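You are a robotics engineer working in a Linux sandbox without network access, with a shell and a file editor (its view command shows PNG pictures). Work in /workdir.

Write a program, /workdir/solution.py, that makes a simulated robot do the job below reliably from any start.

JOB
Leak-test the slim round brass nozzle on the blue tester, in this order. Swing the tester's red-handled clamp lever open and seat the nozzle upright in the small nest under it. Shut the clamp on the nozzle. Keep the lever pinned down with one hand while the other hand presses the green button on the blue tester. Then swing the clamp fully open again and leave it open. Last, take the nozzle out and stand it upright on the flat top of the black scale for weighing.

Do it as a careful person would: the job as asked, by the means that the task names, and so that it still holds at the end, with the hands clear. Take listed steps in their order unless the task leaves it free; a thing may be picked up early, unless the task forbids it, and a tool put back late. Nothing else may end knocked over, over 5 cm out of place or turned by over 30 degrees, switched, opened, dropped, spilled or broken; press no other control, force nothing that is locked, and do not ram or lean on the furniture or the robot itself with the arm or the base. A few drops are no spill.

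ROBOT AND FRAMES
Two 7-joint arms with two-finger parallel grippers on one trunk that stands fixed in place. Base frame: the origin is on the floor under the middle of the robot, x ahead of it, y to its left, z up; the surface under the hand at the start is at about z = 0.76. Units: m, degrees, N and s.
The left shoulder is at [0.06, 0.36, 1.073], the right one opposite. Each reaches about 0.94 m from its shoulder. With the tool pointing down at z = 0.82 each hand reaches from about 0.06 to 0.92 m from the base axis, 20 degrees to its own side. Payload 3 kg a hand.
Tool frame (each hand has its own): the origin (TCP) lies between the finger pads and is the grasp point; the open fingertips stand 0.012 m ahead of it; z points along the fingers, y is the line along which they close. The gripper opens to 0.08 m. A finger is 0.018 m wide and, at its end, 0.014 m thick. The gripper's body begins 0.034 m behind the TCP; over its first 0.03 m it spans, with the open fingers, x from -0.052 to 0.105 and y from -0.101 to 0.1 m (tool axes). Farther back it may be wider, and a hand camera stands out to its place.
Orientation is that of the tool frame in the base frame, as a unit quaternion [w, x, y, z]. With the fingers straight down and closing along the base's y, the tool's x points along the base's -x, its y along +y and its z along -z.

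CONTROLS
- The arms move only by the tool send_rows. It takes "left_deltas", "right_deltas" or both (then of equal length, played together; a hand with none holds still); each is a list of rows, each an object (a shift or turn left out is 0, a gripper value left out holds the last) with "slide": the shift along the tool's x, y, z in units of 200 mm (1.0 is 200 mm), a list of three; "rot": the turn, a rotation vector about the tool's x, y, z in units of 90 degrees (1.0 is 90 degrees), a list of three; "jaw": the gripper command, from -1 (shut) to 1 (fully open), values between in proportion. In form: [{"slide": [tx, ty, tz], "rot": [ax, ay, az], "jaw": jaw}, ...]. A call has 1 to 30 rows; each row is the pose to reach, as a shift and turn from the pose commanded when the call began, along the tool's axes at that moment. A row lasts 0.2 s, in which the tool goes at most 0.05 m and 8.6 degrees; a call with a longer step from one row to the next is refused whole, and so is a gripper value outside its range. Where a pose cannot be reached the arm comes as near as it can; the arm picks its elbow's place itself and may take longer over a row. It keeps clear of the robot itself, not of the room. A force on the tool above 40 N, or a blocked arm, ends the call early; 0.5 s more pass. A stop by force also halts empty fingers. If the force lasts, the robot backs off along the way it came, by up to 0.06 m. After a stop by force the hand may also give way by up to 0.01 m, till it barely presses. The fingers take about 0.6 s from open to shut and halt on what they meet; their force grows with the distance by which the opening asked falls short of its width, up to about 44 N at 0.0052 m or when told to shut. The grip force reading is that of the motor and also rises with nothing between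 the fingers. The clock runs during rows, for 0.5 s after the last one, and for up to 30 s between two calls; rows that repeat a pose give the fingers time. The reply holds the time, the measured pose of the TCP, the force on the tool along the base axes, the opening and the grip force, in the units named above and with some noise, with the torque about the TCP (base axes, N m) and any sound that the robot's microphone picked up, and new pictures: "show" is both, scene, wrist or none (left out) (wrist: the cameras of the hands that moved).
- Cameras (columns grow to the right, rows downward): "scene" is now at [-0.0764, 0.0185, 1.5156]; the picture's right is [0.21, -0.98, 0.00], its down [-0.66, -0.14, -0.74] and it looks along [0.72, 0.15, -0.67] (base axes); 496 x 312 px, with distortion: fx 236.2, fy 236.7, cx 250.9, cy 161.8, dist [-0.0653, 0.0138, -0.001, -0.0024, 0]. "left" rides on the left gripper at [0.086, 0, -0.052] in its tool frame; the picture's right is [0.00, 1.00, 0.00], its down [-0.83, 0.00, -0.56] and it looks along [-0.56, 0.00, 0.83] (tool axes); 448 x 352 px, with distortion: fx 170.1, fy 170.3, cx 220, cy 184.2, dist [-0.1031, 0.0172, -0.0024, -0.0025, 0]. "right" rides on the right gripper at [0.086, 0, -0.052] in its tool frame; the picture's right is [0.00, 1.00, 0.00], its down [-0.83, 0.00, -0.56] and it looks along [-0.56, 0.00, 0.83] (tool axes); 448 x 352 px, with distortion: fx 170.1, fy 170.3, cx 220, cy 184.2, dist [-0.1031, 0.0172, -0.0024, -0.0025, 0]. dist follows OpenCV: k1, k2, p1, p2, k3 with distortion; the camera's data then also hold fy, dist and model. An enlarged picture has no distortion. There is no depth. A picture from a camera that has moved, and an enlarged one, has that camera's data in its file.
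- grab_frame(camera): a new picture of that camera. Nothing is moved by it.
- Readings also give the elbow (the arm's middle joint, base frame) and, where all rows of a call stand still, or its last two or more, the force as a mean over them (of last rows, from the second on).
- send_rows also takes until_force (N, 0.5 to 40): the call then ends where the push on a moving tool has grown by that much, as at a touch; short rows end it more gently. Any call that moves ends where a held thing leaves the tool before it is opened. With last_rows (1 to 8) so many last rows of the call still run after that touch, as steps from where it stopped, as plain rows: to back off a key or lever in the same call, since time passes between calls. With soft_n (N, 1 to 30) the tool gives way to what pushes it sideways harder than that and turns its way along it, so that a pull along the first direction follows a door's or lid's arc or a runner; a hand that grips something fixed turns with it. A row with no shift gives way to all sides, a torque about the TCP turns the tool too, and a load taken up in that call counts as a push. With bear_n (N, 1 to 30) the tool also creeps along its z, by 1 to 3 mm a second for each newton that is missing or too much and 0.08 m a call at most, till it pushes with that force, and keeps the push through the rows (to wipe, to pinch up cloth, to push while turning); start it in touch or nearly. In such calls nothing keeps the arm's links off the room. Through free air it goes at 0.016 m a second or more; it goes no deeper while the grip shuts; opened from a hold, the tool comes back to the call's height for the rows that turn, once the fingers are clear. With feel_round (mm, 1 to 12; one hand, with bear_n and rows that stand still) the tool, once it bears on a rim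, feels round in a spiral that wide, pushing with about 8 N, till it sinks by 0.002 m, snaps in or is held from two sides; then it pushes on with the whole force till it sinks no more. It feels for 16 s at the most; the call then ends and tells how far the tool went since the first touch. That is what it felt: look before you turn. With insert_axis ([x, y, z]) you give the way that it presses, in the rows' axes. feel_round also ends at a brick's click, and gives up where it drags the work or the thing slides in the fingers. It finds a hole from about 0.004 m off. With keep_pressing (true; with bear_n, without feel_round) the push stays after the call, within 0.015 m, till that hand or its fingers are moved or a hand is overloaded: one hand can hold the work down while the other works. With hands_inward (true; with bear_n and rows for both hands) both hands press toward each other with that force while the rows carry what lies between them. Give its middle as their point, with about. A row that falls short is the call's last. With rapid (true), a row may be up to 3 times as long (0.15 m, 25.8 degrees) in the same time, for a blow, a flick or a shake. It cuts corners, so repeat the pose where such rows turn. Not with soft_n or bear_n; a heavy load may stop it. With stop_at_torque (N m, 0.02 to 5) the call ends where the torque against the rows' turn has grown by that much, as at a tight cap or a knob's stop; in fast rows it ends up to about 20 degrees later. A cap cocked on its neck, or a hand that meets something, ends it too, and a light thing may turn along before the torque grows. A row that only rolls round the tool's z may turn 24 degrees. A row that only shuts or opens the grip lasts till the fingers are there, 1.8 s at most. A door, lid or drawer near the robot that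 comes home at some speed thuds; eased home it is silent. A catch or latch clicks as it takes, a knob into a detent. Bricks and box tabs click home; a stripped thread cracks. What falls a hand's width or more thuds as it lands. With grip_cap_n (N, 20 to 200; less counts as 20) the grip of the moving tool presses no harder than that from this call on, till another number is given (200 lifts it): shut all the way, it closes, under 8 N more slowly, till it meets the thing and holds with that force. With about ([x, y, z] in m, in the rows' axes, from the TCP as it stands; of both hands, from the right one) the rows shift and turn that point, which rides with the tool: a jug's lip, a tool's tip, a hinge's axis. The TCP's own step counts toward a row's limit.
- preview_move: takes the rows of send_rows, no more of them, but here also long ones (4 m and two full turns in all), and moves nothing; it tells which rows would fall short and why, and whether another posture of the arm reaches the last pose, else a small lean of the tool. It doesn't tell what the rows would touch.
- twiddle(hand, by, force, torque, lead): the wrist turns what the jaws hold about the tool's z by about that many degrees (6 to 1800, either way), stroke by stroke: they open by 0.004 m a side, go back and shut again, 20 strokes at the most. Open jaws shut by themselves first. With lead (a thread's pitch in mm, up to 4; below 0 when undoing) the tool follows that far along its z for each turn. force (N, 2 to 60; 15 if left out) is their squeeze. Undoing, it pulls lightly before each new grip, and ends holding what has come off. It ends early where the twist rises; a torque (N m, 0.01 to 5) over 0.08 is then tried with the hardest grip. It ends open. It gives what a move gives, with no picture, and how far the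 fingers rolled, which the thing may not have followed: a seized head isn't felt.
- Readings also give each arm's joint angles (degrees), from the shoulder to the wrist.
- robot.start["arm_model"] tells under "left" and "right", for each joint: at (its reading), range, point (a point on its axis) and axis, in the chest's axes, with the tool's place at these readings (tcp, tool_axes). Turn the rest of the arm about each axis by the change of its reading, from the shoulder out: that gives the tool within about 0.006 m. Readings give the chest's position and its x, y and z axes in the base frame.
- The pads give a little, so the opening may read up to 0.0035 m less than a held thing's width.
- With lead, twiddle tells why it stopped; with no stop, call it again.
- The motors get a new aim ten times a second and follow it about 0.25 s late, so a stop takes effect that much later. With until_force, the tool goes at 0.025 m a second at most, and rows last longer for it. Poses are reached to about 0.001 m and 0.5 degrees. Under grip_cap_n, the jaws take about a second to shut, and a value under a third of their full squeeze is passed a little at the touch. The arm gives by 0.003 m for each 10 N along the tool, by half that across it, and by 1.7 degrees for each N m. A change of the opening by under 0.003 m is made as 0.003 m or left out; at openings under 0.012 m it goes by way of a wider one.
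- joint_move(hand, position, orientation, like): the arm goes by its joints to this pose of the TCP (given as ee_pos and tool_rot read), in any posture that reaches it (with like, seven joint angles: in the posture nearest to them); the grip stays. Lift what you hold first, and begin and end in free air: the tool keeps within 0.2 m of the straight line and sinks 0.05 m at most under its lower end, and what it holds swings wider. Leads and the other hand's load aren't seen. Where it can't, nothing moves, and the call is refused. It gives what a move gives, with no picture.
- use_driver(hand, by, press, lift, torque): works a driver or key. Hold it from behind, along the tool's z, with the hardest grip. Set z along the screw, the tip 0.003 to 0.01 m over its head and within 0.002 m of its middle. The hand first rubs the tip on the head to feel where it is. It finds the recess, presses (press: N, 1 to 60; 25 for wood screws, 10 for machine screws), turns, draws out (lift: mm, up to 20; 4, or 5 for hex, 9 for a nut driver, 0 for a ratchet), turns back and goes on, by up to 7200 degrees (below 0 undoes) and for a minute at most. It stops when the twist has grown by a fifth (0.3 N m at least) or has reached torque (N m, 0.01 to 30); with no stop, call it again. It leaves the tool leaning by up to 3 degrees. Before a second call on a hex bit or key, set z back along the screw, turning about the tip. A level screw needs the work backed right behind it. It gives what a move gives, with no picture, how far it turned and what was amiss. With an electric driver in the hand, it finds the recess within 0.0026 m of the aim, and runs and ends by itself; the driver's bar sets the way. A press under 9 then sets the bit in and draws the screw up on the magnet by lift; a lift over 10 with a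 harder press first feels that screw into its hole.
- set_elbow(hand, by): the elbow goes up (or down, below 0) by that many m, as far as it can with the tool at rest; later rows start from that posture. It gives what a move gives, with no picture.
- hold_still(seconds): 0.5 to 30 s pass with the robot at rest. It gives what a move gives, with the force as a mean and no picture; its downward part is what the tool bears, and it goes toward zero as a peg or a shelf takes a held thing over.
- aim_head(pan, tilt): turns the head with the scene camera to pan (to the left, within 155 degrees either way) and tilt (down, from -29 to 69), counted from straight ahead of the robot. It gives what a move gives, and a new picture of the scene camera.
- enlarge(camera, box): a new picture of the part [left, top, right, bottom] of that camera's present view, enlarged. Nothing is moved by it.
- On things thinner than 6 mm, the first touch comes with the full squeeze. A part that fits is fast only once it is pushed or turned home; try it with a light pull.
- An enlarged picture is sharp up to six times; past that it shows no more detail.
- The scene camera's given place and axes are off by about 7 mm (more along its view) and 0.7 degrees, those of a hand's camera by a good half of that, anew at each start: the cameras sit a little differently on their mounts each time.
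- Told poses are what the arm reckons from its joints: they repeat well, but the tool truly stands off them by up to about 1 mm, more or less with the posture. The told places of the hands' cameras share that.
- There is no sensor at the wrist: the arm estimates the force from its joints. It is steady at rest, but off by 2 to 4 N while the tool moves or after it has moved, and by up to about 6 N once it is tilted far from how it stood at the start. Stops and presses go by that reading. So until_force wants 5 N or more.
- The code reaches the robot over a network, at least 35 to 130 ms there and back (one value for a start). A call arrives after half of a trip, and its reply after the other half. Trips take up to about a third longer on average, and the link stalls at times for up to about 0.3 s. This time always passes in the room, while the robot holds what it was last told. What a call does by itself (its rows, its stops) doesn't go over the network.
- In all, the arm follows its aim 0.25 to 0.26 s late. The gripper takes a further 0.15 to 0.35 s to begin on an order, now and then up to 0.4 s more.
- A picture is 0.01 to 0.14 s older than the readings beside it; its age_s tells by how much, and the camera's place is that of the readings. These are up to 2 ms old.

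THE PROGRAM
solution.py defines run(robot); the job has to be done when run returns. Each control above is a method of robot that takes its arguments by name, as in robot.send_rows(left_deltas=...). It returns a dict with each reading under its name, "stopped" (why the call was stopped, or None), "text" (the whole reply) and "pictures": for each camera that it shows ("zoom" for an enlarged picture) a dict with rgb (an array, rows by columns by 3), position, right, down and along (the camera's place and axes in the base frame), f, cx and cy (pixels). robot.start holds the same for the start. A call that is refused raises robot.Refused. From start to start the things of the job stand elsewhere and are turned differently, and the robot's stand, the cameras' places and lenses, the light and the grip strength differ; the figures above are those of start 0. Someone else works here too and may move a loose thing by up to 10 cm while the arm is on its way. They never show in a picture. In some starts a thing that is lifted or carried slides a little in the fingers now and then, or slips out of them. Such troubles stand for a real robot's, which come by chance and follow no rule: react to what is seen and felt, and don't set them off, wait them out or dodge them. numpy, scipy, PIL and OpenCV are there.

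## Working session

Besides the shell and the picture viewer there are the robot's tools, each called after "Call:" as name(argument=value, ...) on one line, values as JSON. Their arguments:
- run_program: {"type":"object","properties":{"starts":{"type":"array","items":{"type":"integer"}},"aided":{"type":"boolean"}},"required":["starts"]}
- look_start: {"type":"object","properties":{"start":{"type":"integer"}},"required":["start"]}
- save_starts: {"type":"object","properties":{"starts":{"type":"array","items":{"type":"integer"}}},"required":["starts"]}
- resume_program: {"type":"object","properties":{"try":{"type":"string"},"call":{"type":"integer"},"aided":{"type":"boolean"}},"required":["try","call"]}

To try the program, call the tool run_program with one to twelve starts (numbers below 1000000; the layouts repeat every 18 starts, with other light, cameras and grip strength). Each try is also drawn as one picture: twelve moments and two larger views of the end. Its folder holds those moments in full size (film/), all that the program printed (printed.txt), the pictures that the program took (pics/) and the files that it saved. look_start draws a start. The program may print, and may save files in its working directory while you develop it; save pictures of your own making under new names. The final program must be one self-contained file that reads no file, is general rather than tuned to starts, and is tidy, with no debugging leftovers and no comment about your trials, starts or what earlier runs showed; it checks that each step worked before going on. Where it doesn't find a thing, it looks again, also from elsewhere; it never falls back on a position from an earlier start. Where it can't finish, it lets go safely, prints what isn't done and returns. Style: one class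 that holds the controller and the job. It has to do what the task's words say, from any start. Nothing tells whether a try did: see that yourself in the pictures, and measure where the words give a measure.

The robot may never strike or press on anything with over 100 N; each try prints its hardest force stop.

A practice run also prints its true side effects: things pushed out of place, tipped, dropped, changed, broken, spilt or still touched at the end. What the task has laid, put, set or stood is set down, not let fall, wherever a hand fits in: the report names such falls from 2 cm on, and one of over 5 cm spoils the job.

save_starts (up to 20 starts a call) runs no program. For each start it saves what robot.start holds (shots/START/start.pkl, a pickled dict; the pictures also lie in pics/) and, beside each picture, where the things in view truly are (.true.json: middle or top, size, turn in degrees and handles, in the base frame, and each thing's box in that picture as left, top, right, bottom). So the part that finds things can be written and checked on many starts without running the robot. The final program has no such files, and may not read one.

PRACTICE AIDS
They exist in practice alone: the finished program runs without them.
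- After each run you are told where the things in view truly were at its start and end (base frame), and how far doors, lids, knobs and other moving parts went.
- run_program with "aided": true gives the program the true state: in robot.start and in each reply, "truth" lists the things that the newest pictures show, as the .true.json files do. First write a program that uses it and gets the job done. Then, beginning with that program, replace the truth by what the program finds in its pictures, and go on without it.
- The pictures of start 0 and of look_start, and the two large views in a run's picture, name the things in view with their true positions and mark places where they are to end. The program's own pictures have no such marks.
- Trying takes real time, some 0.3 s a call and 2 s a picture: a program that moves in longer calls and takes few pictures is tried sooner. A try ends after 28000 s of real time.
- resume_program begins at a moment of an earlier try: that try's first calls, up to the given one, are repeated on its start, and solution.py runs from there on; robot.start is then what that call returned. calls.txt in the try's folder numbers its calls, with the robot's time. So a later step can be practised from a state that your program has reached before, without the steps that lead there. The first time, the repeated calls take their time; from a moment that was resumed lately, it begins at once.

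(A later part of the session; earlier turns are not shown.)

```bash
cd /workdir && wc -l final.py && sed -n 1,330p final.py
```

```text
926 final.py
"""Leak-test the brass nozzle on the blue tester, then stand it on the scale.

Places are in the tester's frame: the origin is the floor of the nest, x points to the tester's back, y to its left
and z up. The tester's white labels give that frame and also how the three cameras sit on their mounts.
A pose is (x, y, z, yaw, lean): at yaw 0 the fingers close along y, and a positive lean points them forward.
"""
import itertools

import cv2
import numpy as np
from scipy.ndimage import maximum_filter1d, uniform_filter1d
from scipy.optimize import least_squares, minimize
from scipy.spatial.transform import Rotation

UP = np.array([0.0, 0.0, 1.0])
SIDES = {"left": 1, "right": -1}
TABLE_HEIGHT = 0.76
REACH = 0.76        # level, from the shoulder, with the fingers down
REST_JOINTS = [0, -25, 0, 132, 0, 72, 0]

# The tester. Rectangles are (x, y, half length in x, half length in y); boxes add their top and their turn.
TABLE = -0.035
NEST_TOP = 0.012
PLATE = (0.03, -0.065, 0.10, 0.14, 0.0, 0)
FIXTURES = [PLATE,
            (0.03, -0.065, 0.085, 0.166, -0.03, 0),   # side flanges
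            (0.0, 0.0, 0.025, 0.025, NEST_TOP, 0),    # nest block
            (-0.02, -0.135, 0.017, 0.017, 0.017, 0),  # start button
            (0.072, -0.125, 0.012, 0.057, 0.015, 0),  # lamps
            (0.31, -0.19, 0.11, 0.30, 0.12, 0)]       # control box behind the tester
LABELS = np.array([(-0.052, -0.135, 0.007, 0.035), (0.045, -0.080, 0.007, 0.018), (0.045, -0.125, 0.007, 0.018),
                   (0.045, -0.170, 0.007, 0.018), (0.110, -0.125, 0.007, 0.055)])
LAMPS = np.array([(0.072, -0.080, 0.007), (0.072, -0.125, 0.007), (0.072, -0.170, 0.007)])
BUTTON = np.array([-0.02, -0.135, 0.017])
PIVOT = np.array([0.1, 0.0, 0.072])
SPRING = np.array([0.077, 0.0, 0.035])   # as yellow as the nozzle
FREE_ANGLE = 18     # from here up the lever is clear of its over-centre spring
OPEN_ANGLE = 100
SURVEY = {"right": [(-0.01, -0.10, 0.24, 100, 5), (0.0, -0.14, 0.16, 80, 25), (-0.01, -0.10, 0.14, 30, 0),
                    (-0.01, -0.10, 0.15, -30, 0)],
          "left": [(-0.07, -0.06, 0.24, -100, 5), (-0.06, -0.085, 0.17, -80, 28), (-0.07, -0.06, 0.14, -30, 0),
                   (-0.07, -0.06, 0.15, 30, 0)]}
STAND_SPOT = np.array([-0.048, -0.062, 0.0])    # a leaning hand's camera hangs over the plate's edge here
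OPEN_SPOT = np.array([-0.2, -0.04, TABLE])

# Turned parts, as rows of (height, radius).
HANDLE = np.array([(0, 10.5), (87, 10.5)]) / 1000
NOZZLE = np.array([(0, 8.3), (13, 8.3), (13, 11), (21.5, 11), (25, 6.5), (40, 6.5), (40, 7.9), (45, 7.9), (50, 6.2)]) / 1000
GRIP_HEIGHT = 0.04
SCALE_HALF = (0.11, 0.085)
SCALE_TOP = -0.017


# ---------------------------------------------------------------- geometry

def turn(axes, degrees):
    return Rotation.from_euler(axes, degrees, degrees=True).as_matrix()


def attitude(pose):
    """The tool's axes at a pose, or at each of an array of poses."""
    return turn("ZY", np.asarray(pose)[..., 3:] * [1, -1] + [0, 180])


def shifted(pose, shift):
    return pose + np.append(shift, [0, 0])


def backed(pose, distance):
    """The pose drawn back along the fingers."""
    return shifted(pose, -distance * attitude(pose)[:, 2])


def spaced(stops, step):
    """Poses at even steps along the line through the stops; 2 degrees count as 1 cm."""
    stops = np.array(stops, float)
    way = np.append(0, np.cumsum(np.linalg.norm(np.diff(stops, axis=0) / [1, 1, 1, 200, 200], axis=1)))
    marks = np.linspace(0, way[-1], int(way[-1] / step) + 2)
    return np.stack([np.interp(marks, way, column) for column in stops.T], 1)


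def lattice(half, cell):
    """A level grid of points round the origin, rows along x and columns along y."""
    xs, ys = (np.arange(-round(h / cell), round(h / cell) + 1) * cell for h in half)
    return np.stack(np.meshgrid(xs, ys, 0.0, indexing="ij"), -1)[:, :, 0]


def hand_points(opening):
    """Points that span the fingers and the gripper's body, in the tool frame."""
    fingers = [(x, side * (opening / 2 + out), z) for x in (-0.009, 0.009) for side in (-1, 1)
               for out, z in np.array([(0, 12), (14, 12), (15, 4), (17, -4), (22, -12), (31, -22)]) / 1000]
    body = itertools.product(np.linspace(-0.052, 0.105, 6), np.linspace(-0.1, 0.1, 8), np.linspace(-0.034, -0.19, 5))
    return np.array([*fingers, *body])


def rings(profile, foot, axis):
    """Points on a turned part, a ring for each row of its profile."""
    angles = np.linspace(0, 2 * np.pi, 32, endpoint=False)
    circle = np.stack([np.cos(angles), np.sin(angles)], 1) @ np.linalg.svd([axis])[2][1:]
    return foot + profile[:, :1, None] * axis + profile[:, 1:, None] * circle


def heading_of(axis):
    return np.degrees(np.arctan2(axis[1], axis[0]))


def nozzle_grasps(foot, axis):
    """Ways to take the nozzle: how awkward each is, its pose, its opening, and whether it is by the head."""
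    attitudes = itertools.product(range(-180, 180, 15), (0, 15, 25, 35, -25, -45))
    if axis[2] == 1:
        for yaw, lean in attitudes:
            yield abs(yaw) / 600 + abs(lean) / 60, np.array([*foot + GRIP_HEIGHT * UP, yaw, lean]), 0.044, True
        return
    if abs(heading_of(axis)) < 70 and np.linalg.norm(foot - OPEN_SPOT) < 0.08:
        yield -0.5, np.array([*foot + 0.042 * axis, heading_of(axis), -40]), 0.036, True
    for (yaw, lean), aside in itertools.product(attitudes, (0, -0.005, 0.005)):
        along, across, _ = turn("z", yaw - heading_of(axis))[:, 0]
        cost = 0.75 - 0.15 * along + abs(across) * (0.6 + 1.5 * abs(along)) + abs(lean) / 60 + 60 * abs(aside)
        place = foot + (0.019 + 0.006 * abs(across)) * axis + turn("z", yaw)[:, 0] * aside
        yield cost, np.array([*place, yaw, lean]), 0.032 + 0.029 * abs(across), False


def handle_point(angle):
    return PIVOT + turn("y", angle) @ [-0.192, 0, 0.010]


def pinch_pose(angle):
    """The lever's handle between the finger pads."""
    return np.array([*handle_point(angle), 0, (angle - FREE_ANGLE) / 2])


def ring_pose(angle):
    """The fingers closed round the lever's handle, which holds whatever the grip's strength."""
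    return backed(np.array([*handle_point(angle), 0, -angle - 9]), -0.02)


# ---------------------------------------------------------------- pictures

def project(view, points):
    """The pixels at which a view shows these points."""
    local = (points - view["at"]) @ view["axes"]
    x, y = np.moveaxis(local[..., :2] / np.maximum(local[..., 2:], 1e-4), -1, 0)
    k1, k2, p1, p2, k3 = view["dist"]
    r2 = np.minimum(x * x + y * y, 4.0)
    gain = 1 + r2 * (k1 + r2 * (k2 + r2 * k3)) + 2 * np.clip(p1 * y + p2 * x, -0.05, 0.05)
    return np.stack([x * gain + p2 * r2, y * gain + p1 * r2, np.ones_like(x)], -1) @ view["lens"][:2].T


def at_height(start, direction, z):
    return start + direction * (z - start[2]) / direction[2]


def colours(view, grid):
    """What a view shows at a grid of points; black outside the picture."""
    return cv2.remap(view["rgb"], project(view, grid).astype(np.float32), None, cv2.INTER_LINEAR)


def yellowness(rgb):
    """Above 0 for brass and card, below 0 for blue."""
    return np.log((np.minimum(1.5 * rgb[..., 0], rgb[..., 1]) + 12) / (rgb[..., 2] + 12))


def draw_rectangles(grid, rectangles, soft):
    inside = [np.min(np.array(r[2:]) - np.abs(grid[..., :2] - r[:2]), -1) for r in rectangles]
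    return np.clip(np.max(inside, 0) / soft + 0.5, 0, 1).astype(np.float32)


def outline(view, profile, foot, axis):
    """A turned part as the view would show it: 1 inside, 0 outside."""
    pixels = np.clip(project(view, rings(profile, foot, axis)) * 16, -1e5, 1e5).round().astype(np.int32)
    mask = np.zeros(view["rgb"].shape[:2], np.float32)
    for lower, upper in zip(pixels, pixels[1:]):
        cv2.fillConvexPoly(mask, cv2.convexHull(np.vstack([lower, upper])), 1.0, cv2.LINE_8, 4)
    return mask


def match(image, pattern):
    """The best correlation with a pattern, and its shift (rows, columns, 0) from the image's middle."""
    scores = cv2.matchTemplate(image, pattern, cv2.TM_CCOEFF_NORMED)
    j, i = np.add(cv2.minMaxLoc(scores[1:-1, 1:-1])[3], 1)
    fine = [(c - a) / max(4 * b - 2 * a - 2 * c, 1e-9) for a, b, c in (scores[i - 1:i + 2, j], scores[i, j - 1:j + 2])]
    return scores[i, j], np.append(np.clip(fine, -1, 1) + [i, j] - np.subtract(scores.shape, 1) / 2, 0)


def peaks(grid, values, apart, count):
    """The grid's points with the highest values, kept apart from each other."""
    for _ in range(count):
        best = grid[np.unravel_index(np.argmax(values), values.shape)]
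        values = values * (np.linalg.norm(grid - best, axis=-1) > apart)
        yield best


def match_labels(view, labels, slack, cell, origin=0.0, yaw=0.0):
    """The likeness of white labels that lie within slack of their places, and the origin that they give."""
    low, high = np.min(labels[:, :2] - labels[:, 2:], 0), np.max(labels[:, :2] + labels[:, 2:], 0)
    middle, half = np.append((low + high) / 2, 0), (high - low) / 2 + 8 * cell
    red = colours(view, origin + (lattice(half + slack, cell) + middle) @ turn("z", yaw).T)[..., 0]
    unlettered = cv2.morphologyEx(red, cv2.MORPH_CLOSE, np.ones((2 * round(0.0015 / cell) + 1,) * 2))
    likeness, shift = match(unlettered, draw_rectangles(lattice(half, cell) + middle, labels, 0.002))
    return likeness, origin + turn("z", yaw) @ shift * cell


def label_rays(view):
    """Pairs of a label's place and the direction in which the camera sees it; none if too few are clear."""
    origin = match_labels(view, LABELS, 0.04, 0.001)[1]
    pairs = []
    for label in LABELS:
        place = np.append(label[:2], 0)
        likeness, shift = match_labels(view, label[None], 0.005, 0.0005, origin)
        if likeness > 0.8 and colours(view, place + shift + lattice(label[2:] + 0.003, 0.001)).any(-1).all():
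            pairs.append((place, (place + shift - view["at"]) @ view["axes"]))
    return pairs if len(pairs) >= 4 else []


def lever_angle(view):
    """How far the red handle is swung open; None where it isn't seen."""
    r, g, b = np.moveaxis(view["rgb"], -1, 0)
    red = (r > 1.5 * g + 15) & (b > 0.8 * g)
    fits = []
    for angle in np.arange(-4, 108, 0.5):
        mask = outline(view, HANDLE, PIVOT + turn("y", angle) @ [-0.12, 0, 0], turn("y", angle + 8) @ [-1, 0, 0])
        fits.append((2 * mask[red].sum() - mask.sum(), angle))
    score, angle = max(fits)
    return angle if score > 0 else None


def nest_hole(view):
    """The middle of the nest's hole, from the front half of its rim; None where it isn't seen."""
    cell, front = 0.00025, np.array([-0.008, 0, 0])
    red = colours(view, lattice((0.011, 0.019), cell) + front + NEST_TOP * UP)[..., 0]
    pattern = np.clip((np.linalg.norm(lattice((0.006, 0.014), cell) + front, axis=-1) - 0.01) / 0.0005 + 0.5, 0, 1)
    likeness, shift = match(np.minimum(red, 0.6 * red.max()), pattern.astype(np.float32))
    return shift * cell if likeness > 0.7 else None


def scale_box(view, carton):
    """The box of the black scale, from its four edges, which stay dark under glare; None where it isn't seen."""
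    cell = 0.003
    fits = []
    for yaw in range(-90, 90, 5):
        grid = lattice((0.5, 0.5), cell) @ turn("z", yaw).T + [-0.03, 0.12, SCALE_TOP]
        light = colours(view, grid).max(-1)
        seen = cv2.erode(light, np.ones((9, 9))) > 0
        light = cv2.GaussianBlur(np.log(light + 12), (0, 0), 1)
        scores = 0
        for axis, side in itertools.product((0, 1), (-1, 1)):
            edge = np.clip(side * np.gradient(light, axis=axis) / 0.06, -1, 1) * seen
            edge = uniform_filter1d(edge, round(1.7 * SCALE_HALF[1 - axis] / cell), 1 - axis)
            scores += np.roll(maximum_filter1d(edge, 5, axis) + edge, -side * round(SCALE_HALF[axis] / cell), axis) / 8
        free = (grid[..., 1] > carton + 0.08) & (np.linalg.norm((grid - grid.mean((0, 1))) / [0.25, 0.36, 1], axis=-1) < 1)
        free &= np.any(np.abs(grid[..., :2] - PLATE[:2]) - 0.07 > PLATE[2:4], -1)
        _, score, _, (j, i) = cv2.minMaxLoc(cv2.blur(scores, (3, 3)) * free)
        fits.append((score, (*grid[i, j, :2], *SCALE_HALF, SCALE_TOP, yaw)))
    score, box = max(fits)
    return box if score > 0.65 else None


def carton_side(view):
    """The y up to which the carton takes up the bench right of the tester."""
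    grid = lattice((0.14, 0.22), 0.003) + [-0.15, -0.4, TABLE]
    covered = np.mean(yellowness(colours(view, grid)) > 0.2, 0) > 0.5
    return grid[0, covered, 1].max(initial=-0.62)


def brass_spots(view, carton):
    """Places in line with small yellow things on the bench, the clearest first."""
    cell = 0.003
    grid = lattice((0.32, 0.5), cell) + [-0.08, 0.02, -0.01]
    small = cv2.morphologyEx(np.clip(yellowness(colours(view, grid)), 0, 1), cv2.MORPH_TOPHAT, np.ones((15, 15)))
    return peaks(grid, cv2.GaussianBlur(small, (0, 0), 0.008 / cell) * (grid[..., 1] > carton), 0.04, 5)


def fit_nozzle(views, place_of, start, blurs=(0.004, 0.001)):
    """Fit place_of(x) -> (foot, axis), x in m, to the brass outline in the views. Gives likeness, foot and axis."""
    x = np.array(start, float)
    brass = [np.clip(yellowness(view["rgb"]) / 0.55, 0, 1) for view in views]
    known = [view["rgb"].any(-1) for view in views]
    scales = [view["lens"][0, 0] / np.linalg.norm(place_of(x)[0] - view["at"]) for view in views]

    def masks(y):
        return [outline(view, NOZZLE, *place_of(y)) * shown for view, shown in zip(views, known)]

    for blur in blurs:
        edges = [seen - cv2.GaussianBlur(seen, (0, 0), blur * scale + 1) for seen, scale in zip(brass, scales)]
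        options = dict(initial_simplex=np.vstack([x, x + np.eye(len(x)) * blur]), xatol=blur / 20, fatol=np.inf)
        x = minimize(lambda y: -sum(map(np.vdot, masks(y), edges)), x, method="Nelder-Mead", options=options).x
    likeness = []
    for mask, seen, scale in zip(masks(x), brass, scales):
        near = cv2.GaussianBlur(mask, (0, 0), 0.002 * scale + 1) > 0.01
        shape = cv2.matchTemplate(seen[near], mask[near], cv2.TM_CCOEFF_NORMED).item() if near.any() else 0
        likeness.append(shape * min(np.vdot(mask, seen) / (0.45 * mask.sum() + 1), 1))
    return (np.mean(likeness), *place_of(x))


def bore_contrast(view, foot):
    """How clearly a dark bore shows in the top of a nozzle that stands there, from 0 to 1."""
    bore, top = (outline(view, np.array([(0.049, r), (0.049, r)]), foot, UP) for r in (0.003, 0.006))
    inner, outer = (np.vdot(mask, view["rgb"][..., 0]) / (mask.sum() + 1) for mask in (bore, top - bore))
    return max(outer - inner, 0) / (outer + 10)


def likeliest(fits):
    return max(fits, key=lambda fit: fit[0])


def loose_place(foot, axis):
    """A nozzle's place as a function of shifts in x and y and, where given, of two swings of its axis and a rise."""
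    def place_of(x):
        dx, dy, *swing, dz = np.pad(x, (0, 5 - len(x)))
        new = Rotation.from_rotvec(35 * (swing @ np.linalg.svd([axis])[2][1:])).apply(axis)
        return foot + 0.025 * (axis - new) + [dx, dy, dz], new
    return place_of


def triangulate(views, foot, axis):
    """The nozzle's foot and axis from several views, whatever it rests on."""
    starts = [loose_place(foot + 0.025 * (axis - way), way) for way in (axis, -axis, UP)]
    _, foot, axis = likeliest(fit_nozzle(views, start, [0] * 5, (0.006, 0.003, 0.001)) for start in starts)
    return (foot + GRIP_HEIGHT * (axis - UP), UP) if axis[2] > 0.93 else (foot, axis)


class LeakTest:
    """The controller and the job. A step that doesn't work raises RuntimeError."""

    def __init__(self, robot):
        self.robot = robot
        self.state = robot.start
        self.frame = np.zeros(4)    # the tester's x, y, z and yaw in the base frame
        self.mounts = {camera: np.zeros(6) for camera in ("scene", *SIDES)}
        self.angle = 0.0            # of the lever
```

```bash
cd /workdir && sed -n 330,660p final.py
```

```text
        self.angle = 0.0            # of the lever
        self.scale = None           # its box
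        self.carton = -5.0          # the y of its near side
        self.nozzle = None          # foot and axis where it was last seen
        self.held = None            # foot and axis in the tool frame while it is in the fingers
        self.hand = "left"          # the hand that handles the nozzle

    # ------------------------------------------------------------ readings

    def local(self, point):
        return (point - self.frame[:3]) @ turn("z", self.frame[3])

    def tool_axes(self, hand):
        return turn("z", -self.frame[3]) @ Rotation.from_quat(np.roll(self.state[hand + "_tool_rot"], -1)).as_matrix()

    def pose(self, hand):
        axes = self.tool_axes(hand)
        yaw, lean = np.degrees(np.arctan2([-axes[0, 1], -axes[2, 0]], [axes[1, 1], -axes[2, 2]]))
        return np.array([*self.local(self.state[hand + "_ee_pos"]), self.wrist_yaw(hand, yaw), lean])

    @staticmethod
    def wrist_yaw(hand, yaw, limit=180):
        """The same direction, counted within the turn that this wrist can make either way from its middle."""
        middle = -85 * SIDES[hand]
        return np.clip((yaw - middle + 180) % 360 - 180, -limit, limit) + middle

    def force(self, hand):
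        return self.state[hand + "_force"] @ turn("z", self.frame[3])

    def stretch(self, hand, place):
        """The level distance of a place from the hand's shoulder."""
        return np.linalg.norm(place[:2] - self.local([0.06, 0.36 * SIDES[hand], 0])[:2])

    def view(self, camera, picture):
        """A picture with its camera's corrected place and axes."""
        axes = np.transpose([picture["right"], picture["down"], picture["along"]])
        mount = self.mounts[camera]
        lens = [[picture["f"], 0, picture["cx"]], [0, picture.get("fy", picture["f"]), picture["cy"]], [0, 0, 1]]
        return dict(camera=camera, picture=picture, rgb=picture["rgb"], lens=np.array(lens, float),
                    dist=picture.get("dist", np.zeros(5)), at=self.local(picture["position"] + axes @ mount[:3]),
                    axes=turn("z", -self.frame[3]) @ axes @ Rotation.from_rotvec(mount[3:]).as_matrix())

    def look(self, camera):
        picture = self.robot.grab_frame(camera=camera)["pictures"][camera]
        return self.view(camera, dict(picture, rgb=np.float32(picture["rgb"])))

    def zoom(self, view, place, radius):
        """An enlarged view of what lies round a place."""
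        size = np.array(view["rgb"].shape[1::-1])
        middle = project(view, place)
        half = np.abs(project(view, place + radius * np.eye(3)) - middle).max()
        half = np.clip(half, size[1] / 12, size[1] / 2 - 1)
        middle = np.clip(middle, half, size - half)
        box = [int(edge) for edge in (*middle - half, *middle + half)]
        picture = self.robot.enlarge(camera=view["camera"], box=box)["pictures"]["zoom"]
        return self.without_carton(self.view(view["camera"], dict(picture, rgb=np.float32(picture["rgb"]))))

    def without_carton(self, view):
        """An enlarged view with the carton blacked out, as it has the colour of brass."""
        a, b, c = np.cross([1, 0, 0], [0, self.carton + 0.004, TABLE] - view["at"]) @ view["axes"] @ np.linalg.inv(view["lens"])
        rows, columns = np.indices(view["rgb"].shape[:2])
        view["rgb"][a * columns + b * rows + c < 0] = 0
        return view

    # ------------------------------------------------------------ moving

    def rows(self, hand, poses):
        here, axes = self.pose(hand), self.tool_axes(hand)
        return [{"slide": ((pose - here)[:3] @ axes / 0.2).tolist(),
                 "rot": (Rotation.from_matrix(axes.T @ attitude(pose)).as_rotvec(degrees=True) / 90).tolist()}
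                for pose in poses]

    def send(self, hand, rows, **options):
        """Play rows. Tells whether they ended at a touch that was asked for; any other stop is raised."""
        self.state = self.robot.send_rows(**{hand + "_deltas": rows}, **options)
        stop = self.state["stopped"]
        if stop and not ("until_force" in options and "asked" in stop):
            raise RuntimeError(f"the {hand} arm stopped: {stop}")
        return bool(stop)

    def move(self, hand, *stops, step=0.035, slack=0.008, **options):
        """Go through the stops and come to rest at the last, or at a touch if until_force is given."""
        poses = [*spaced([self.pose(hand), *stops], step)[1:]]
        poses += poses[-1:] * 3
        for first in range(0, len(poses), 30):
            if self.send(hand, self.rows(hand, poses[first:first + 30]), **options):
                return True
            if np.linalg.norm((self.pose(hand) - poses[:first + 30][-1])[:3]) > slack:
                raise RuntimeError(f"the {hand} arm fell short")
        return False

    def grip(self, hand, opening, cap=200):
        self.send(hand, [{"jaw": opening / 0.04 - 1}] * 2, grip_cap_n=cap)
        return self.state[hand + "_opening"]

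    def ground(self, points, margin=0.0, extra=()):
        """The height of whatever stands on the bench within margin of each point."""
        tip = handle_point(self.angle)
        front = min(tip[0] - 0.02, 0.075)
        boxes = [*FIXTURES, *extra, *filter(None, [self.scale]), (0, self.carton - 0.49, 1, 0.5, 0.095, 0),
                 ((front + 0.15) / 2, -0.005, (0.15 - front) / 2, 0.028, tip[2] + 0.02, 0)]
        tops = [np.where(np.all(np.abs((points[..., :2] - box[:2]) @ turn("z", box[5])[:2, :2]) - margin < box[2:4], -1),
                         box[4], TABLE) for box in boxes]
        return np.max(tops, 0)

    def headroom(self, poses, body, margin, extra=()):
        """How high points that ride with the tool stay over the bench, at each pose."""
        points = poses[:, None, :3] + body @ attitude(poses).transpose(0, 2, 1)
        return np.min(points[..., 2] - self.ground(points, margin, extra), 1)

    def travel(self, hand, goal):
        """Take the empty hand to a pose, over whatever is in the way."""
        poses = spaced([self.pose(hand), goal], 0.01)
        nozzle = [(*self.nozzle[0][:2], 0.012, 0.012, self.nozzle[0][2] + 0.05, 0)] if self.nozzle else []
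        poses[:, 2] += np.maximum(0.02 - self.headroom(poses, hand_points(0.05), 0.02, nozzle), 0)
        self.move(hand, *poses, goal, step=0.03)

    def park(self):
        """Take both hands up and out of the head camera's way, with the arms in their usual posture."""
        for hand, side in SIDES.items():
            rest = [0.48, 0.39 * side, 1.15]
            if np.linalg.norm(np.subtract(self.state[hand + "_ee_pos"], rest)) > 0.02:
                self.travel(hand, np.array([*self.local(rest), -self.frame[3], 0]))
                self.state = self.robot.joint_move(hand=hand, position=rest, orientation=[0, 0, 1, 0], like=REST_JOINTS)

    # ------------------------------------------------------------ finding the tester

    def find_tester(self):
        """Set the frame roughly, from a blue patch that bears the labels. Gives the view that shows them."""
        for pan, tilt in ((0, 52), (0, 42), (-25, 48), (25, 48)):
            self.state = self.robot.aim_head(pan=pan, tilt=tilt)
            scene = self.look("scene")
            grid = lattice((0.45, 0.7), 0.005) + [0.6, 0, TABLE_HEIGHT - TABLE]
            blue = cv2.blur(np.clip(-yellowness(colours(scene, grid)), 0, 0.8), (57, 41))
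            for patch in peaks(grid, blue, 0.2, 3):
                view = self.zoom(scene, patch, 0.2)
                likeness, origin, yaw = likeliest(
                    (*match_labels(view, LABELS, 0.08, 0.0015, patch - turn("z", yaw) @ [*PLATE[:2], 0], yaw), yaw)
                    for yaw in range(-60, 61, 3))
                if likeness > 0.55:
                    self.frame = np.append(origin, yaw)
                    return view
        raise RuntimeError("the blue tester is not to be seen")

    def adjust(self, views):
        """Fit the frame and the cameras' mounts to the labels. Gives the camera of each view that showed them."""
        sightings = [(view, label_rays(self.view(view["camera"], view["picture"]))) for view in views]
        spread = np.array([(5, 5, 8, 12, 12, 12), (3, 3, 4, 7, 7, 7), (3, 3, 4, 7, 7, 7)]).ravel() / 1000

        def misses(x):
            self.frame, self.mounts = x[:4], dict(zip(self.mounts, x[4:].reshape(3, 6)))
            found = [x[4:] / spread, [(x[2] + TABLE - TABLE_HEIGHT) / 0.002]]
            for view, pairs in sightings:
                view = self.view(view["camera"], view["picture"])
                found += [(at_height(view["at"], view["axes"] @ ray, 0) - place) / 0.0005 for place, ray in pairs]
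            return np.concatenate(found)

        start = np.concatenate([self.frame, *self.mounts.values()])
        misses(least_squares(misses, start, loss="soft_l1", x_scale="jac").x)
        return [view["camera"] for view, pairs in sightings if pairs]

    def survey(self):
        self.park()
        views = [self.find_tester()]
        self.adjust(views)
        for hand, poses in SURVEY.items():
            for aside in ((0, 0, 0), (0.015, 0.01, 0.03)):
                for pose in poses:
                    self.travel(hand, shifted(pose, aside))
                    views.append(self.look(hand))
                    cameras = self.adjust(views)
                if cameras.count(hand) >= 3:
                    break
            else:
                raise RuntimeError(f"the {hand} camera can't make out the tester's labels")
            self.park()

    # ------------------------------------------------------------ the clamp

    def see_lever(self, camera):
        for _ in range(2):
            view = self.look(camera)
            angle = lever_angle(self.zoom(view, PIVOT + [-0.06, 0, 0.09], 0.15) if camera == "scene" else view)
            if angle is not None:
                self.angle = float(np.clip(angle, 0, OPEN_ANGLE))
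                return
            camera = "left" if camera == "scene" else "scene"
        raise RuntimeError("the red handle is not to be seen")

    def ease_lever(self, opening):
        """Take the lever through its spring in small steps that follow the side forces."""
        ring = ring_pose(min(self.angle, FREE_ANGLE) if self.angle > 6 else 0)
        self.grip("left", 0.045)
        self.travel("left", backed(ring, 0.07))
        self.move("left", ring, step=0.012)
        unloaded = self.force("left")
        self.grip("left", 0)
        for _ in range(30):
            pose = self.pose("left")
            arm = (backed(pose, 0.017)[:3] - PIVOT) * [1, 0, 1]
            tangent = np.cross([0, 1, 0], arm) / np.linalg.norm(arm)
            angle = np.degrees(np.arctan2(arm[2], -arm[0])) - 3
            force = self.force("left") - unloaded
            pull = -force @ tangent
            if angle > FREE_ANGLE - 1 if opening else angle < 2 and pull < 6:
                break
            if opening:
                by = min(5, FREE_ANGLE - angle) if angle > 7 else 2 if angle < 1 and pull < 10 else 1.2
            else:
                by = 12 - angle if angle > 13 else -1.2
            lean = np.clip(-(angle + 9 + by * (angle > 7)) - pose[4], -6, 6)
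            shift = turn("y", by) @ arm - arm + (force + pull * tangent) * 0.00012
            self.send("left", self.rows("left", [pose + np.array([*shift, 0, lean]) * k / 3 for k in (1, 2, 3, 3, 3)]))
        self.grip("left", 0.045)
        self.move("left", backed(self.pose("left"), 0.07), step=0.02)
        self.see_lever("left")

    def swing_lever(self, angle):
        self.grip("left", 0.045)
        self.travel("left", backed(pinch_pose(self.angle), 0.06))
        self.move("left", pinch_pose(self.angle), step=0.015)
        if self.grip("left", 0, cap=20) < 0.015:
            raise RuntimeError("the fingers missed the handle")
        short = min(angle, OPEN_ANGLE - 4)
        self.move("left", *map(pinch_pose, np.linspace(self.angle, short, 30)), step=0.017, slack=0.015)
        if angle > short:
            self.move("left", pinch_pose(angle + 3), step=0.0015, slack=0.015, until_force=10)
        if self.state["left_opening"] < 0.015:
            raise RuntimeError("the handle slipped from the fingers")
        self.angle = angle
        self.grip("left", 0.045)
        self.move("left", backed(self.pose("left"), 0.06), step=0.02)

    def open_clamp(self):
        self.park()
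        self.see_lever("scene")
        if self.angle < FREE_ANGLE - 6:
            self.ease_lever(opening=True)
        if self.angle < FREE_ANGLE - 6:
            raise RuntimeError("the lever sprang shut again")
        self.swing_lever(OPEN_ANGLE)
        self.park()
        self.see_lever("scene")
        if self.angle < OPEN_ANGLE - 5:
            raise RuntimeError("the lever isn't fully open")

    def shut_clamp(self):
        if self.angle > FREE_ANGLE + 6:
            self.swing_lever(FREE_ANGLE)
        self.see_lever("left")
        if self.angle > FREE_ANGLE + 6:
            raise RuntimeError("the lever didn't come along")
        if self.angle > 3:
            self.ease_lever(opening=False)
        if self.angle > 3:
            raise RuntimeError("the lever isn't shut")

    def lamp_light(self):
        view = self.look("right")
        return np.array([np.median(colours(view, lamp + lattice((0.003, 0.003), 0.001)).min(-1)) for lamp in LAMPS])

    def run_test(self):
        """Pin the lever with the left hand and press the button with the right, till a result lamp lights."""
        pin = np.array([*handle_point(0) + [0.012, 0, 0.027], -90, 0])
        hover = np.array([*BUTTON + [0, -0.02, 0.08], 90, 12])
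        for hand in SIDES:
            self.grip(hand, 0)
        self.travel("left", backed(pin, 0.03))
        self.move("left", pin, step=0.01)
        unloaded = self.force("left")
        self.send("left", [{"slide": [0, 0, 0]}] * 11, bear_n=14, keep_pressing=True)
        self.move("right", shifted(hover, [0, -0.06, 0.12]), hover)
        unlit = self.lamp_light()
        for push in (10, 15):
            if (self.force("left") - unloaded)[2] < 7:
                raise RuntimeError("the left hand isn't pinning the lever")
            self.move("right", shifted(hover, [0, 0.02, -0.055]), step=0.02)
            self.move("right", shifted(hover, [0, 0.02, -0.08]), step=0.0025, until_force=push)
            self.state = self.robot.hold_still(seconds=1)
            self.move("right", hover, step=0.02)
            for _ in range(5):
                self.state = self.robot.hold_still(seconds=2)
                _, passed, failed = self.lamp_light() > unlit + 50
                if passed or failed:
                    print("The tester shows", "PASS." if passed else "FAIL.")
                    self.move("right", shifted(hover, [0, -0.06, 0.12]))
                    self.move("left", backed(pin, 0.05), slack=0.03)
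                    self.grip("right", 0.045)
                    return
        raise RuntimeError("no result lamp lit")

    # ------------------------------------------------------------ finding the nozzle and the scale

    def identify(self, view, spot):
        """The likeliest way for the nozzle to stand, lie or lean on the bench in line with a spot."""
        for _ in range(4):
            grid = spot + lattice((0.035, 0.035), 0.001)
            spot = np.average(np.vstack(grid), 0, np.clip(yellowness(colours(view, grid)) - 0.2, 1e-6, 0.2).ravel())
        fits = [(0, spot, UP)]
        if np.linalg.norm(at_height(view["at"], spot - view["at"], SPRING[2]) - SPRING) < 0.025:
            return fits[0]
        lying = [(turn("z", heading) @ [0.993, 0, -0.118], 0.011) for heading in range(0, 360, 45)]
        for (axis, rise), level in itertools.product([(UP, 0.025), *lying], (TABLE, SCALE_TOP, 0, NEST_TOP)):
            middle = at_height(view["at"], spot - view["at"], level + rise)
            in_nest = level == 0 and axis is UP and np.linalg.norm(middle[:2]) < 0.02
            if in_nest or level in self.ground(middle + lattice((0.015, 0.015), 0.015)):
                place_of = loose_place(middle - 0.025 * axis, axis)
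                likeness, foot, fitted = fit_nozzle([view], place_of, [0] * (2 if axis is UP else 4))
                if axis is UP:
                    likeness += 0.2 * (bore_contrast(view, foot) - 0.2)
                if axis is UP and np.linalg.norm(foot[:2]) < 0.01:
                    likeness += 0.06 if in_nest else -0.2
                fits.append((likeness - 0.1 * abs(fitted[2] - axis[2]), foot, fitted))
        return likeliest(fits)

    def see_nozzle(self, camera):
        """Look for the nozzle where it was, then anywhere in view. Gives the enlarged view that shows it."""
        whole = self.look(camera)
        last = [self.nozzle[0] + 0.025 * self.nozzle[1]] if self.nozzle else []
        fits = []
        for spot in [*last, *brass_spots(whole, self.carton)]:
            view = self.zoom(whole, spot, 0.045)
            fits.append((*self.identify(view, spot), view))
            if fits[-1][0] > 0.78:
                break
        likeness, foot, axis, view = likeliest(fits)
        if likeness < 0.65:
            return None
        self.nozzle = foot, axis
        return view
```

```bash
cd /workdir && sed -n 660,1100p final.py
```

```text
    def outlooks(self):
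        """Cameras to search with in turn: the head's with the arms parked, then the hands' over the bench."""
        self.park()
        yield "scene"
        for hand, x, y in (("left", -0.05, 0.2), ("left", -0.13, 0.03), ("right", -0.13, -0.12), ("right", 0, -0.14)):
            self.travel(hand, np.array([x, y, 0.2, -40 * SIDES[hand], 0]))
            yield hand
            self.park()

    def search_bench(self):
        self.park()
        self.carton = carton_side(self.look("scene"))
        self.scale = next(filter(None, (scale_box(self.look(camera), self.carton) for camera in self.outlooks())), None)
        if not any(self.see_nozzle(camera) for camera in self.outlooks()):
            raise RuntimeError("the nozzle is not to be seen")

    def pan(self):
        """The middle of the scale's flat top, behind its display."""
        if not self.scale:
            raise RuntimeError("the scale is not to be seen")
        return np.array([*self.scale[:2], SCALE_TOP]) + turn("z", self.scale[5]) @ [0.018, 0, 0]

    def stands_at(self, place, slack):
        foot, axis = self.nozzle
        return axis[2] == 1 and np.linalg.norm(foot - place) < slack and abs(foot[2] - place[2]) < 0.004

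    # ------------------------------------------------------------ handling the nozzle

    def choose_grasp(self, goal, foot, axis):
        """The handiest grasp that is free and in reach: hand, pose, opening, and whether it is by the head."""
        grasps = []
        for cost, pose, opening, by_head in nozzle_grasps(foot, axis):
            way_in = spaced([backed(pose, 0.05), pose], 0.02)
            rise = max(0.002 - self.headroom(way_in, hand_points(opening), 0.003).min(), 0)
            if rise > 0.0125:
                continue
            cost += 100 * max(rise - 0.006, 0) + 0.2 * (self.headroom(way_in, hand_points(opening), 0.025).min() < -rise)
            for hand in SIDES:
                here, there = self.stretch(hand, pose), self.stretch(hand, goal)
                effort = abs(here - 0.55) + abs(there - 0.55) / 2 + 0.4 * (there > REACH) + 0.05 * (hand != self.hand)
                own = np.array([*pose[:3] + rise * UP, self.wrist_yaw(hand, pose[3]), pose[4]])
                grasps.append((cost + effort, hand, own, opening, by_head))
        for _, hand, pose, opening, by_head in sorted(grasps, key=lambda grasp: grasp[0])[:30]:
            if self.reaches(hand, pose):
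                return hand, pose, opening, by_head
        raise RuntimeError("no hand can get at the nozzle")

    def reaches(self, hand, pose):
        """Whether a hand can come in to a pose. The other arm is parked if it is in the way."""
        for _ in range(2):
            rows = self.rows(hand, [*np.linspace(self.pose(hand), backed(pose, 0.09), 12)[1:], pose])
            verdict = self.robot.preview_move(**{hand + "_deltas": rows})["text"]
            if "other arm" not in verdict:
                break
            self.park()
        return "every row is in reach" in verdict

    def use(self, hand):
        if hand != self.hand:
            self.park()
        self.hand = hand

    def approach(self, goal):
        """Bring a hand close over the nozzle and see how it stands or lies, following it if it is moved."""
        for height in (0.09, *[0.045] * 6):
            before = self.nozzle[0] + 0.025 * self.nozzle[1]
            hand, pose, _, _ = self.choose_grasp(goal, before - (0.011 + 0.014 * self.nozzle[1][2]) * UP, UP)
            hover = backed(pose, height)
            self.use(hand)
            self.travel(hand, hover)
            view = self.see_nozzle(hand)
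            if not view:
                raise RuntimeError("the nozzle is no longer there")
            if height < 0.09 and np.linalg.norm(self.nozzle[0] + 0.025 * self.nozzle[1] - before) < 0.015:
                break
        if self.nozzle[1][2] < 1:
            asides = np.array([shifted(hover, attitude(hover) @ [0, y, -0.015]) for y in (-0.07, 0.07)])
            self.travel(hand, asides[np.argmax(self.headroom(asides, hand_points(0.05), 0.02))])
            views = [view, self.zoom(self.look(hand), before, 0.045)]
            self.nozzle = triangulate(views, *self.nozzle)

    def pick(self, hand, pose, opening):
        self.use(hand)
        self.grip(self.hand, opening)
        self.travel(self.hand, backed(pose, 0.045))
        self.move(self.hand, pose, step=0.005, until_force=8)
        if np.linalg.norm((self.pose(self.hand) - pose)[:3]) > 0.004:
            raise RuntimeError("the fingers met something on the way to the nozzle")
        if self.grip(self.hand, 0) < 0.008:
            raise RuntimeError("the fingers closed on nothing")
        foot, axis = self.nozzle
        if axis[2] == 1:
            view = self.zoom(self.look(self.hand), foot + 0.025 * axis, 0.04)
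            foot = fit_nozzle([view], loose_place(foot, axis), [0, 0])[1]
        axes = self.tool_axes(self.hand)
        self.held = (foot - self.pose(self.hand)[:3]) @ axes, axis @ axes

    def held_foot(self):
        return self.pose(self.hand)[:3] + self.tool_axes(self.hand) @ self.held[0]

    def check_hold(self):
        """See whether the upright nozzle has slid between the pads. Gives the view that shows it."""
        tcp, axes = self.pose(self.hand)[:3], self.tool_axes(self.hand)
        before, axis = self.held_foot(), axes @ self.held[1]
        view = self.zoom(self.look(self.hand), before + 0.012 * axis, 0.045)

        def place_of(x):
            down, across, ahead = np.pad(x, (0, 3 - len(x)))
            return before - down * UP + axes @ [ahead, across, 0], axis

        sunk = likeliest(fit_nozzle([view], place_of, [down, 0]) for down in (0, 0.01))
        dragged = likeliest(fit_nozzle([view], place_of, [0.011, 0, ahead]) for ahead in (-0.008, 0.008))
        likeness, foot, _ = dragged if dragged[0] > sunk[0] + 0.04 else sunk
        if likeness > 0.6:
            self.held = (foot - tcp) @ axes, self.held[1]
        if likeness <= 0.6 or np.linalg.norm(foot - before) > 0.005:
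            raise RuntimeError("the nozzle has slid in the fingers")
        return view

    def standing_pose(self, place):
        """The pose in which the held nozzle is upright with its foot at a place."""
        foot, axis = self.held
        pose = np.array([*place, 0, np.degrees(np.arctan2(-axis[0], -axis[2]))])
        return shifted(pose, -attitude(pose) @ foot)

    def skimming(self, poses):
        """The same poses at the height that takes the held nozzle and the hand just over the bench."""
        body = np.vstack([hand_points(self.state[self.hand + "_opening"]), *rings(NOZZLE, *self.held)[:, ::4]])
        return poses + np.outer(0.011 - self.headroom(poses, body, 0.012), [0, 0, 1, 0, 0])

    def carry(self, goal, watch=False):
        """Take the nozzle by the lowest way to just over a pose; watch adds a look at it at each step in the way."""
        here = self.pose(self.hand)
        width = self.state[self.hand + "_opening"]
        corners = [(x, y, 0) for x in (here[0], goal[0], -0.13) for y in (here[1], goal[1])]
        ways = [[here, goal]] + [[here, (*corner, *here[3:]), (*corner, *goal[3:]), goal] for corner in corners]
        routes = [self.skimming(spaced(np.multiply(way, [1, 1, 0, 1, 1]), 0.004)) for way in ways]
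        route = min(routes, key=lambda poses: np.sum((poses[:, 2] - self.ground(poses)) ** 4))
        for leg in np.split(route, np.flatnonzero(np.diff(self.ground(route[:-1], 0.018), prepend=-1)) + 1):
            if self.move(self.hand, *self.skimming(leg), step=0.008, until_force=12):
                raise RuntimeError("the nozzle met something on its way")
            if self.state[self.hand + "_opening"] < width - 0.003:
                raise RuntimeError("the nozzle has slipped in the fingers")
            if watch:
                self.check_hold()

    def lower(self):
        """Lower the held nozzle till it bears. Gives the height of its foot."""
        pose = self.pose(self.hand)
        for _ in range(2):
            self.move(self.hand, [*pose[:2], TABLE + 0.01, *pose[3:]], step=0.002, until_force=6)
            if self.headroom(self.pose(self.hand)[None], np.vstack(rings(NOZZLE, *self.held)), 0) < 0.005:
                break
        return self.held_foot()[2]

    def put_in_nest(self):
        self.carry(self.standing_pose(np.zeros(3)), watch=True)
        for _ in range(4):
            hole = nest_hole(self.check_hold())
            over = (np.zeros(3) if hole is None else hole) + (NEST_TOP + 0.011) * UP
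            miss = np.linalg.norm((self.held_foot() - over)[:2])
            self.move(self.hand, self.standing_pose(over), step=0.005)
            if miss < 0.001:
                break
        if self.lower() > NEST_TOP / 2:
            down = (-UP @ self.tool_axes(self.hand)).tolist()
            self.send(self.hand, [{"slide": [0, 0, 0]}] * 5, bear_n=8, feel_round=4, insert_axis=down)
        if self.held_foot()[2] > NEST_TOP / 2:
            raise RuntimeError("the nozzle didn't go into the nest")

    def put_on(self, place, watch):
        self.carry(self.standing_pose(place), watch)
        self.lower()

    def put_aside(self):
        """Put the held nozzle down on the nearest level patch of the bench."""
        pose = self.pose(self.hand)
        spots = np.vstack(pose[:3] + lattice((0.1, 0.1), 0.004))
        heights = self.ground(spots[:, None] + np.vstack(lattice((0.02, 0.02), 0.02)))
        level = spots[(np.ptp(heights, axis=1) == 0) & (heights[:, 0] < NEST_TOP)]
        self.carry(np.append(min(level, key=lambda spot: np.linalg.norm(spot - pose[:3])), pose[3:]))
        self.lower()

    def release(self):
        pose = self.pose(self.hand)
        self.nozzle, self.held = (self.held_foot(), attitude(pose) @ self.held[1]), None
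        self.grip(self.hand, min(self.state[self.hand + "_opening"] + 0.025, 0.08))
        self.move(self.hand, backed(pose, 0.045), step=0.012, slack=0.02)

    def bring(self, goal, slack):
        """Make the nozzle stand at a place, with a new grip on the way where the first one doesn't suit."""
        for _ in range(6):
            self.approach(goal)
            if self.stands_at(goal, slack):
                return
            upright = self.nozzle[1][2] == 1
            hand, pose, opening, by_head = self.choose_grasp(goal, *self.nozzle)
            self.pick(hand, pose, opening)
            if not by_head or upright and pose[4]:
                yaw = 0 if upright else self.wrist_yaw(hand, pose[3] - heading_of(self.nozzle[1]), 130)
                self.carry(np.array([*OPEN_SPOT, yaw, pose[4] * upright]))
                self.lower()
            elif not upright or self.stretch(hand, goal) > REACH:
                self.put_on(STAND_SPOT, watch=upright)
            elif goal.any():
                self.put_on(goal, watch=True)
            else:
                self.put_in_nest()
            self.release()
        raise RuntimeError("the nozzle doesn't stand where it should")

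    def seat_nozzle(self):
        self.search_bench()
        self.bring(np.zeros(3), 0.004)
        self.park()

    def weigh_nozzle(self):
        self.search_bench()
        self.bring(self.pan(), 0.03)
        self.search_bench()
        if not self.stands_at(self.pan(), 0.045):
            raise RuntimeError("the nozzle doesn't stand on the scale")

    # ------------------------------------------------------------ the job

    def let_go(self):
        """Set down what is held, open the hands and take them clear."""
        if self.held:
            try:
                if self.state[self.hand + "_opening"] > 0.008:
                    self.put_aside()
            finally:
                self.release()
        for hand in ("right", "left"):
            if self.pose(hand)[2] < 0.3:
                self.grip(hand, max(self.state[hand + "_opening"], 0.04))
                self.move(hand, backed(self.pose(hand), 0.06), step=0.015, slack=0.05)
        self.park()

    def attempt(self, step, tries):
        """Run a step, starting it afresh after a mishap. Tells whether it worked."""
        for _ in range(tries):
            for action in (step, self.let_go):
                try:
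                    action()
                except (RuntimeError, self.robot.Refused) as mishap:
                    print(f"Mishap: {mishap}")
                else:
                    if action == step:
                        return True
        return False

    def run(self):
        steps = [("find the tester", self.survey, 1), ("open the clamp", self.open_clamp, 3),
                 ("seat the nozzle", self.seat_nozzle, 8), ("shut the clamp", self.shut_clamp, 3),
                 ("start the test with the lever pinned", self.run_test, 2), ("reopen the clamp", self.open_clamp, 3),
                 ("stand the nozzle on the scale", self.weigh_nozzle, 8)]
        for index, (_, step, tries) in enumerate(steps):
            if not self.attempt(step, tries):
                print("Not done:", ", ".join(name for name, _, _ in steps[index:]))
                return
        print("Done: the nozzle is tested and stands on the scale, and the clamp is open.")


def run(robot):
    LeakTest(robot).run()
```

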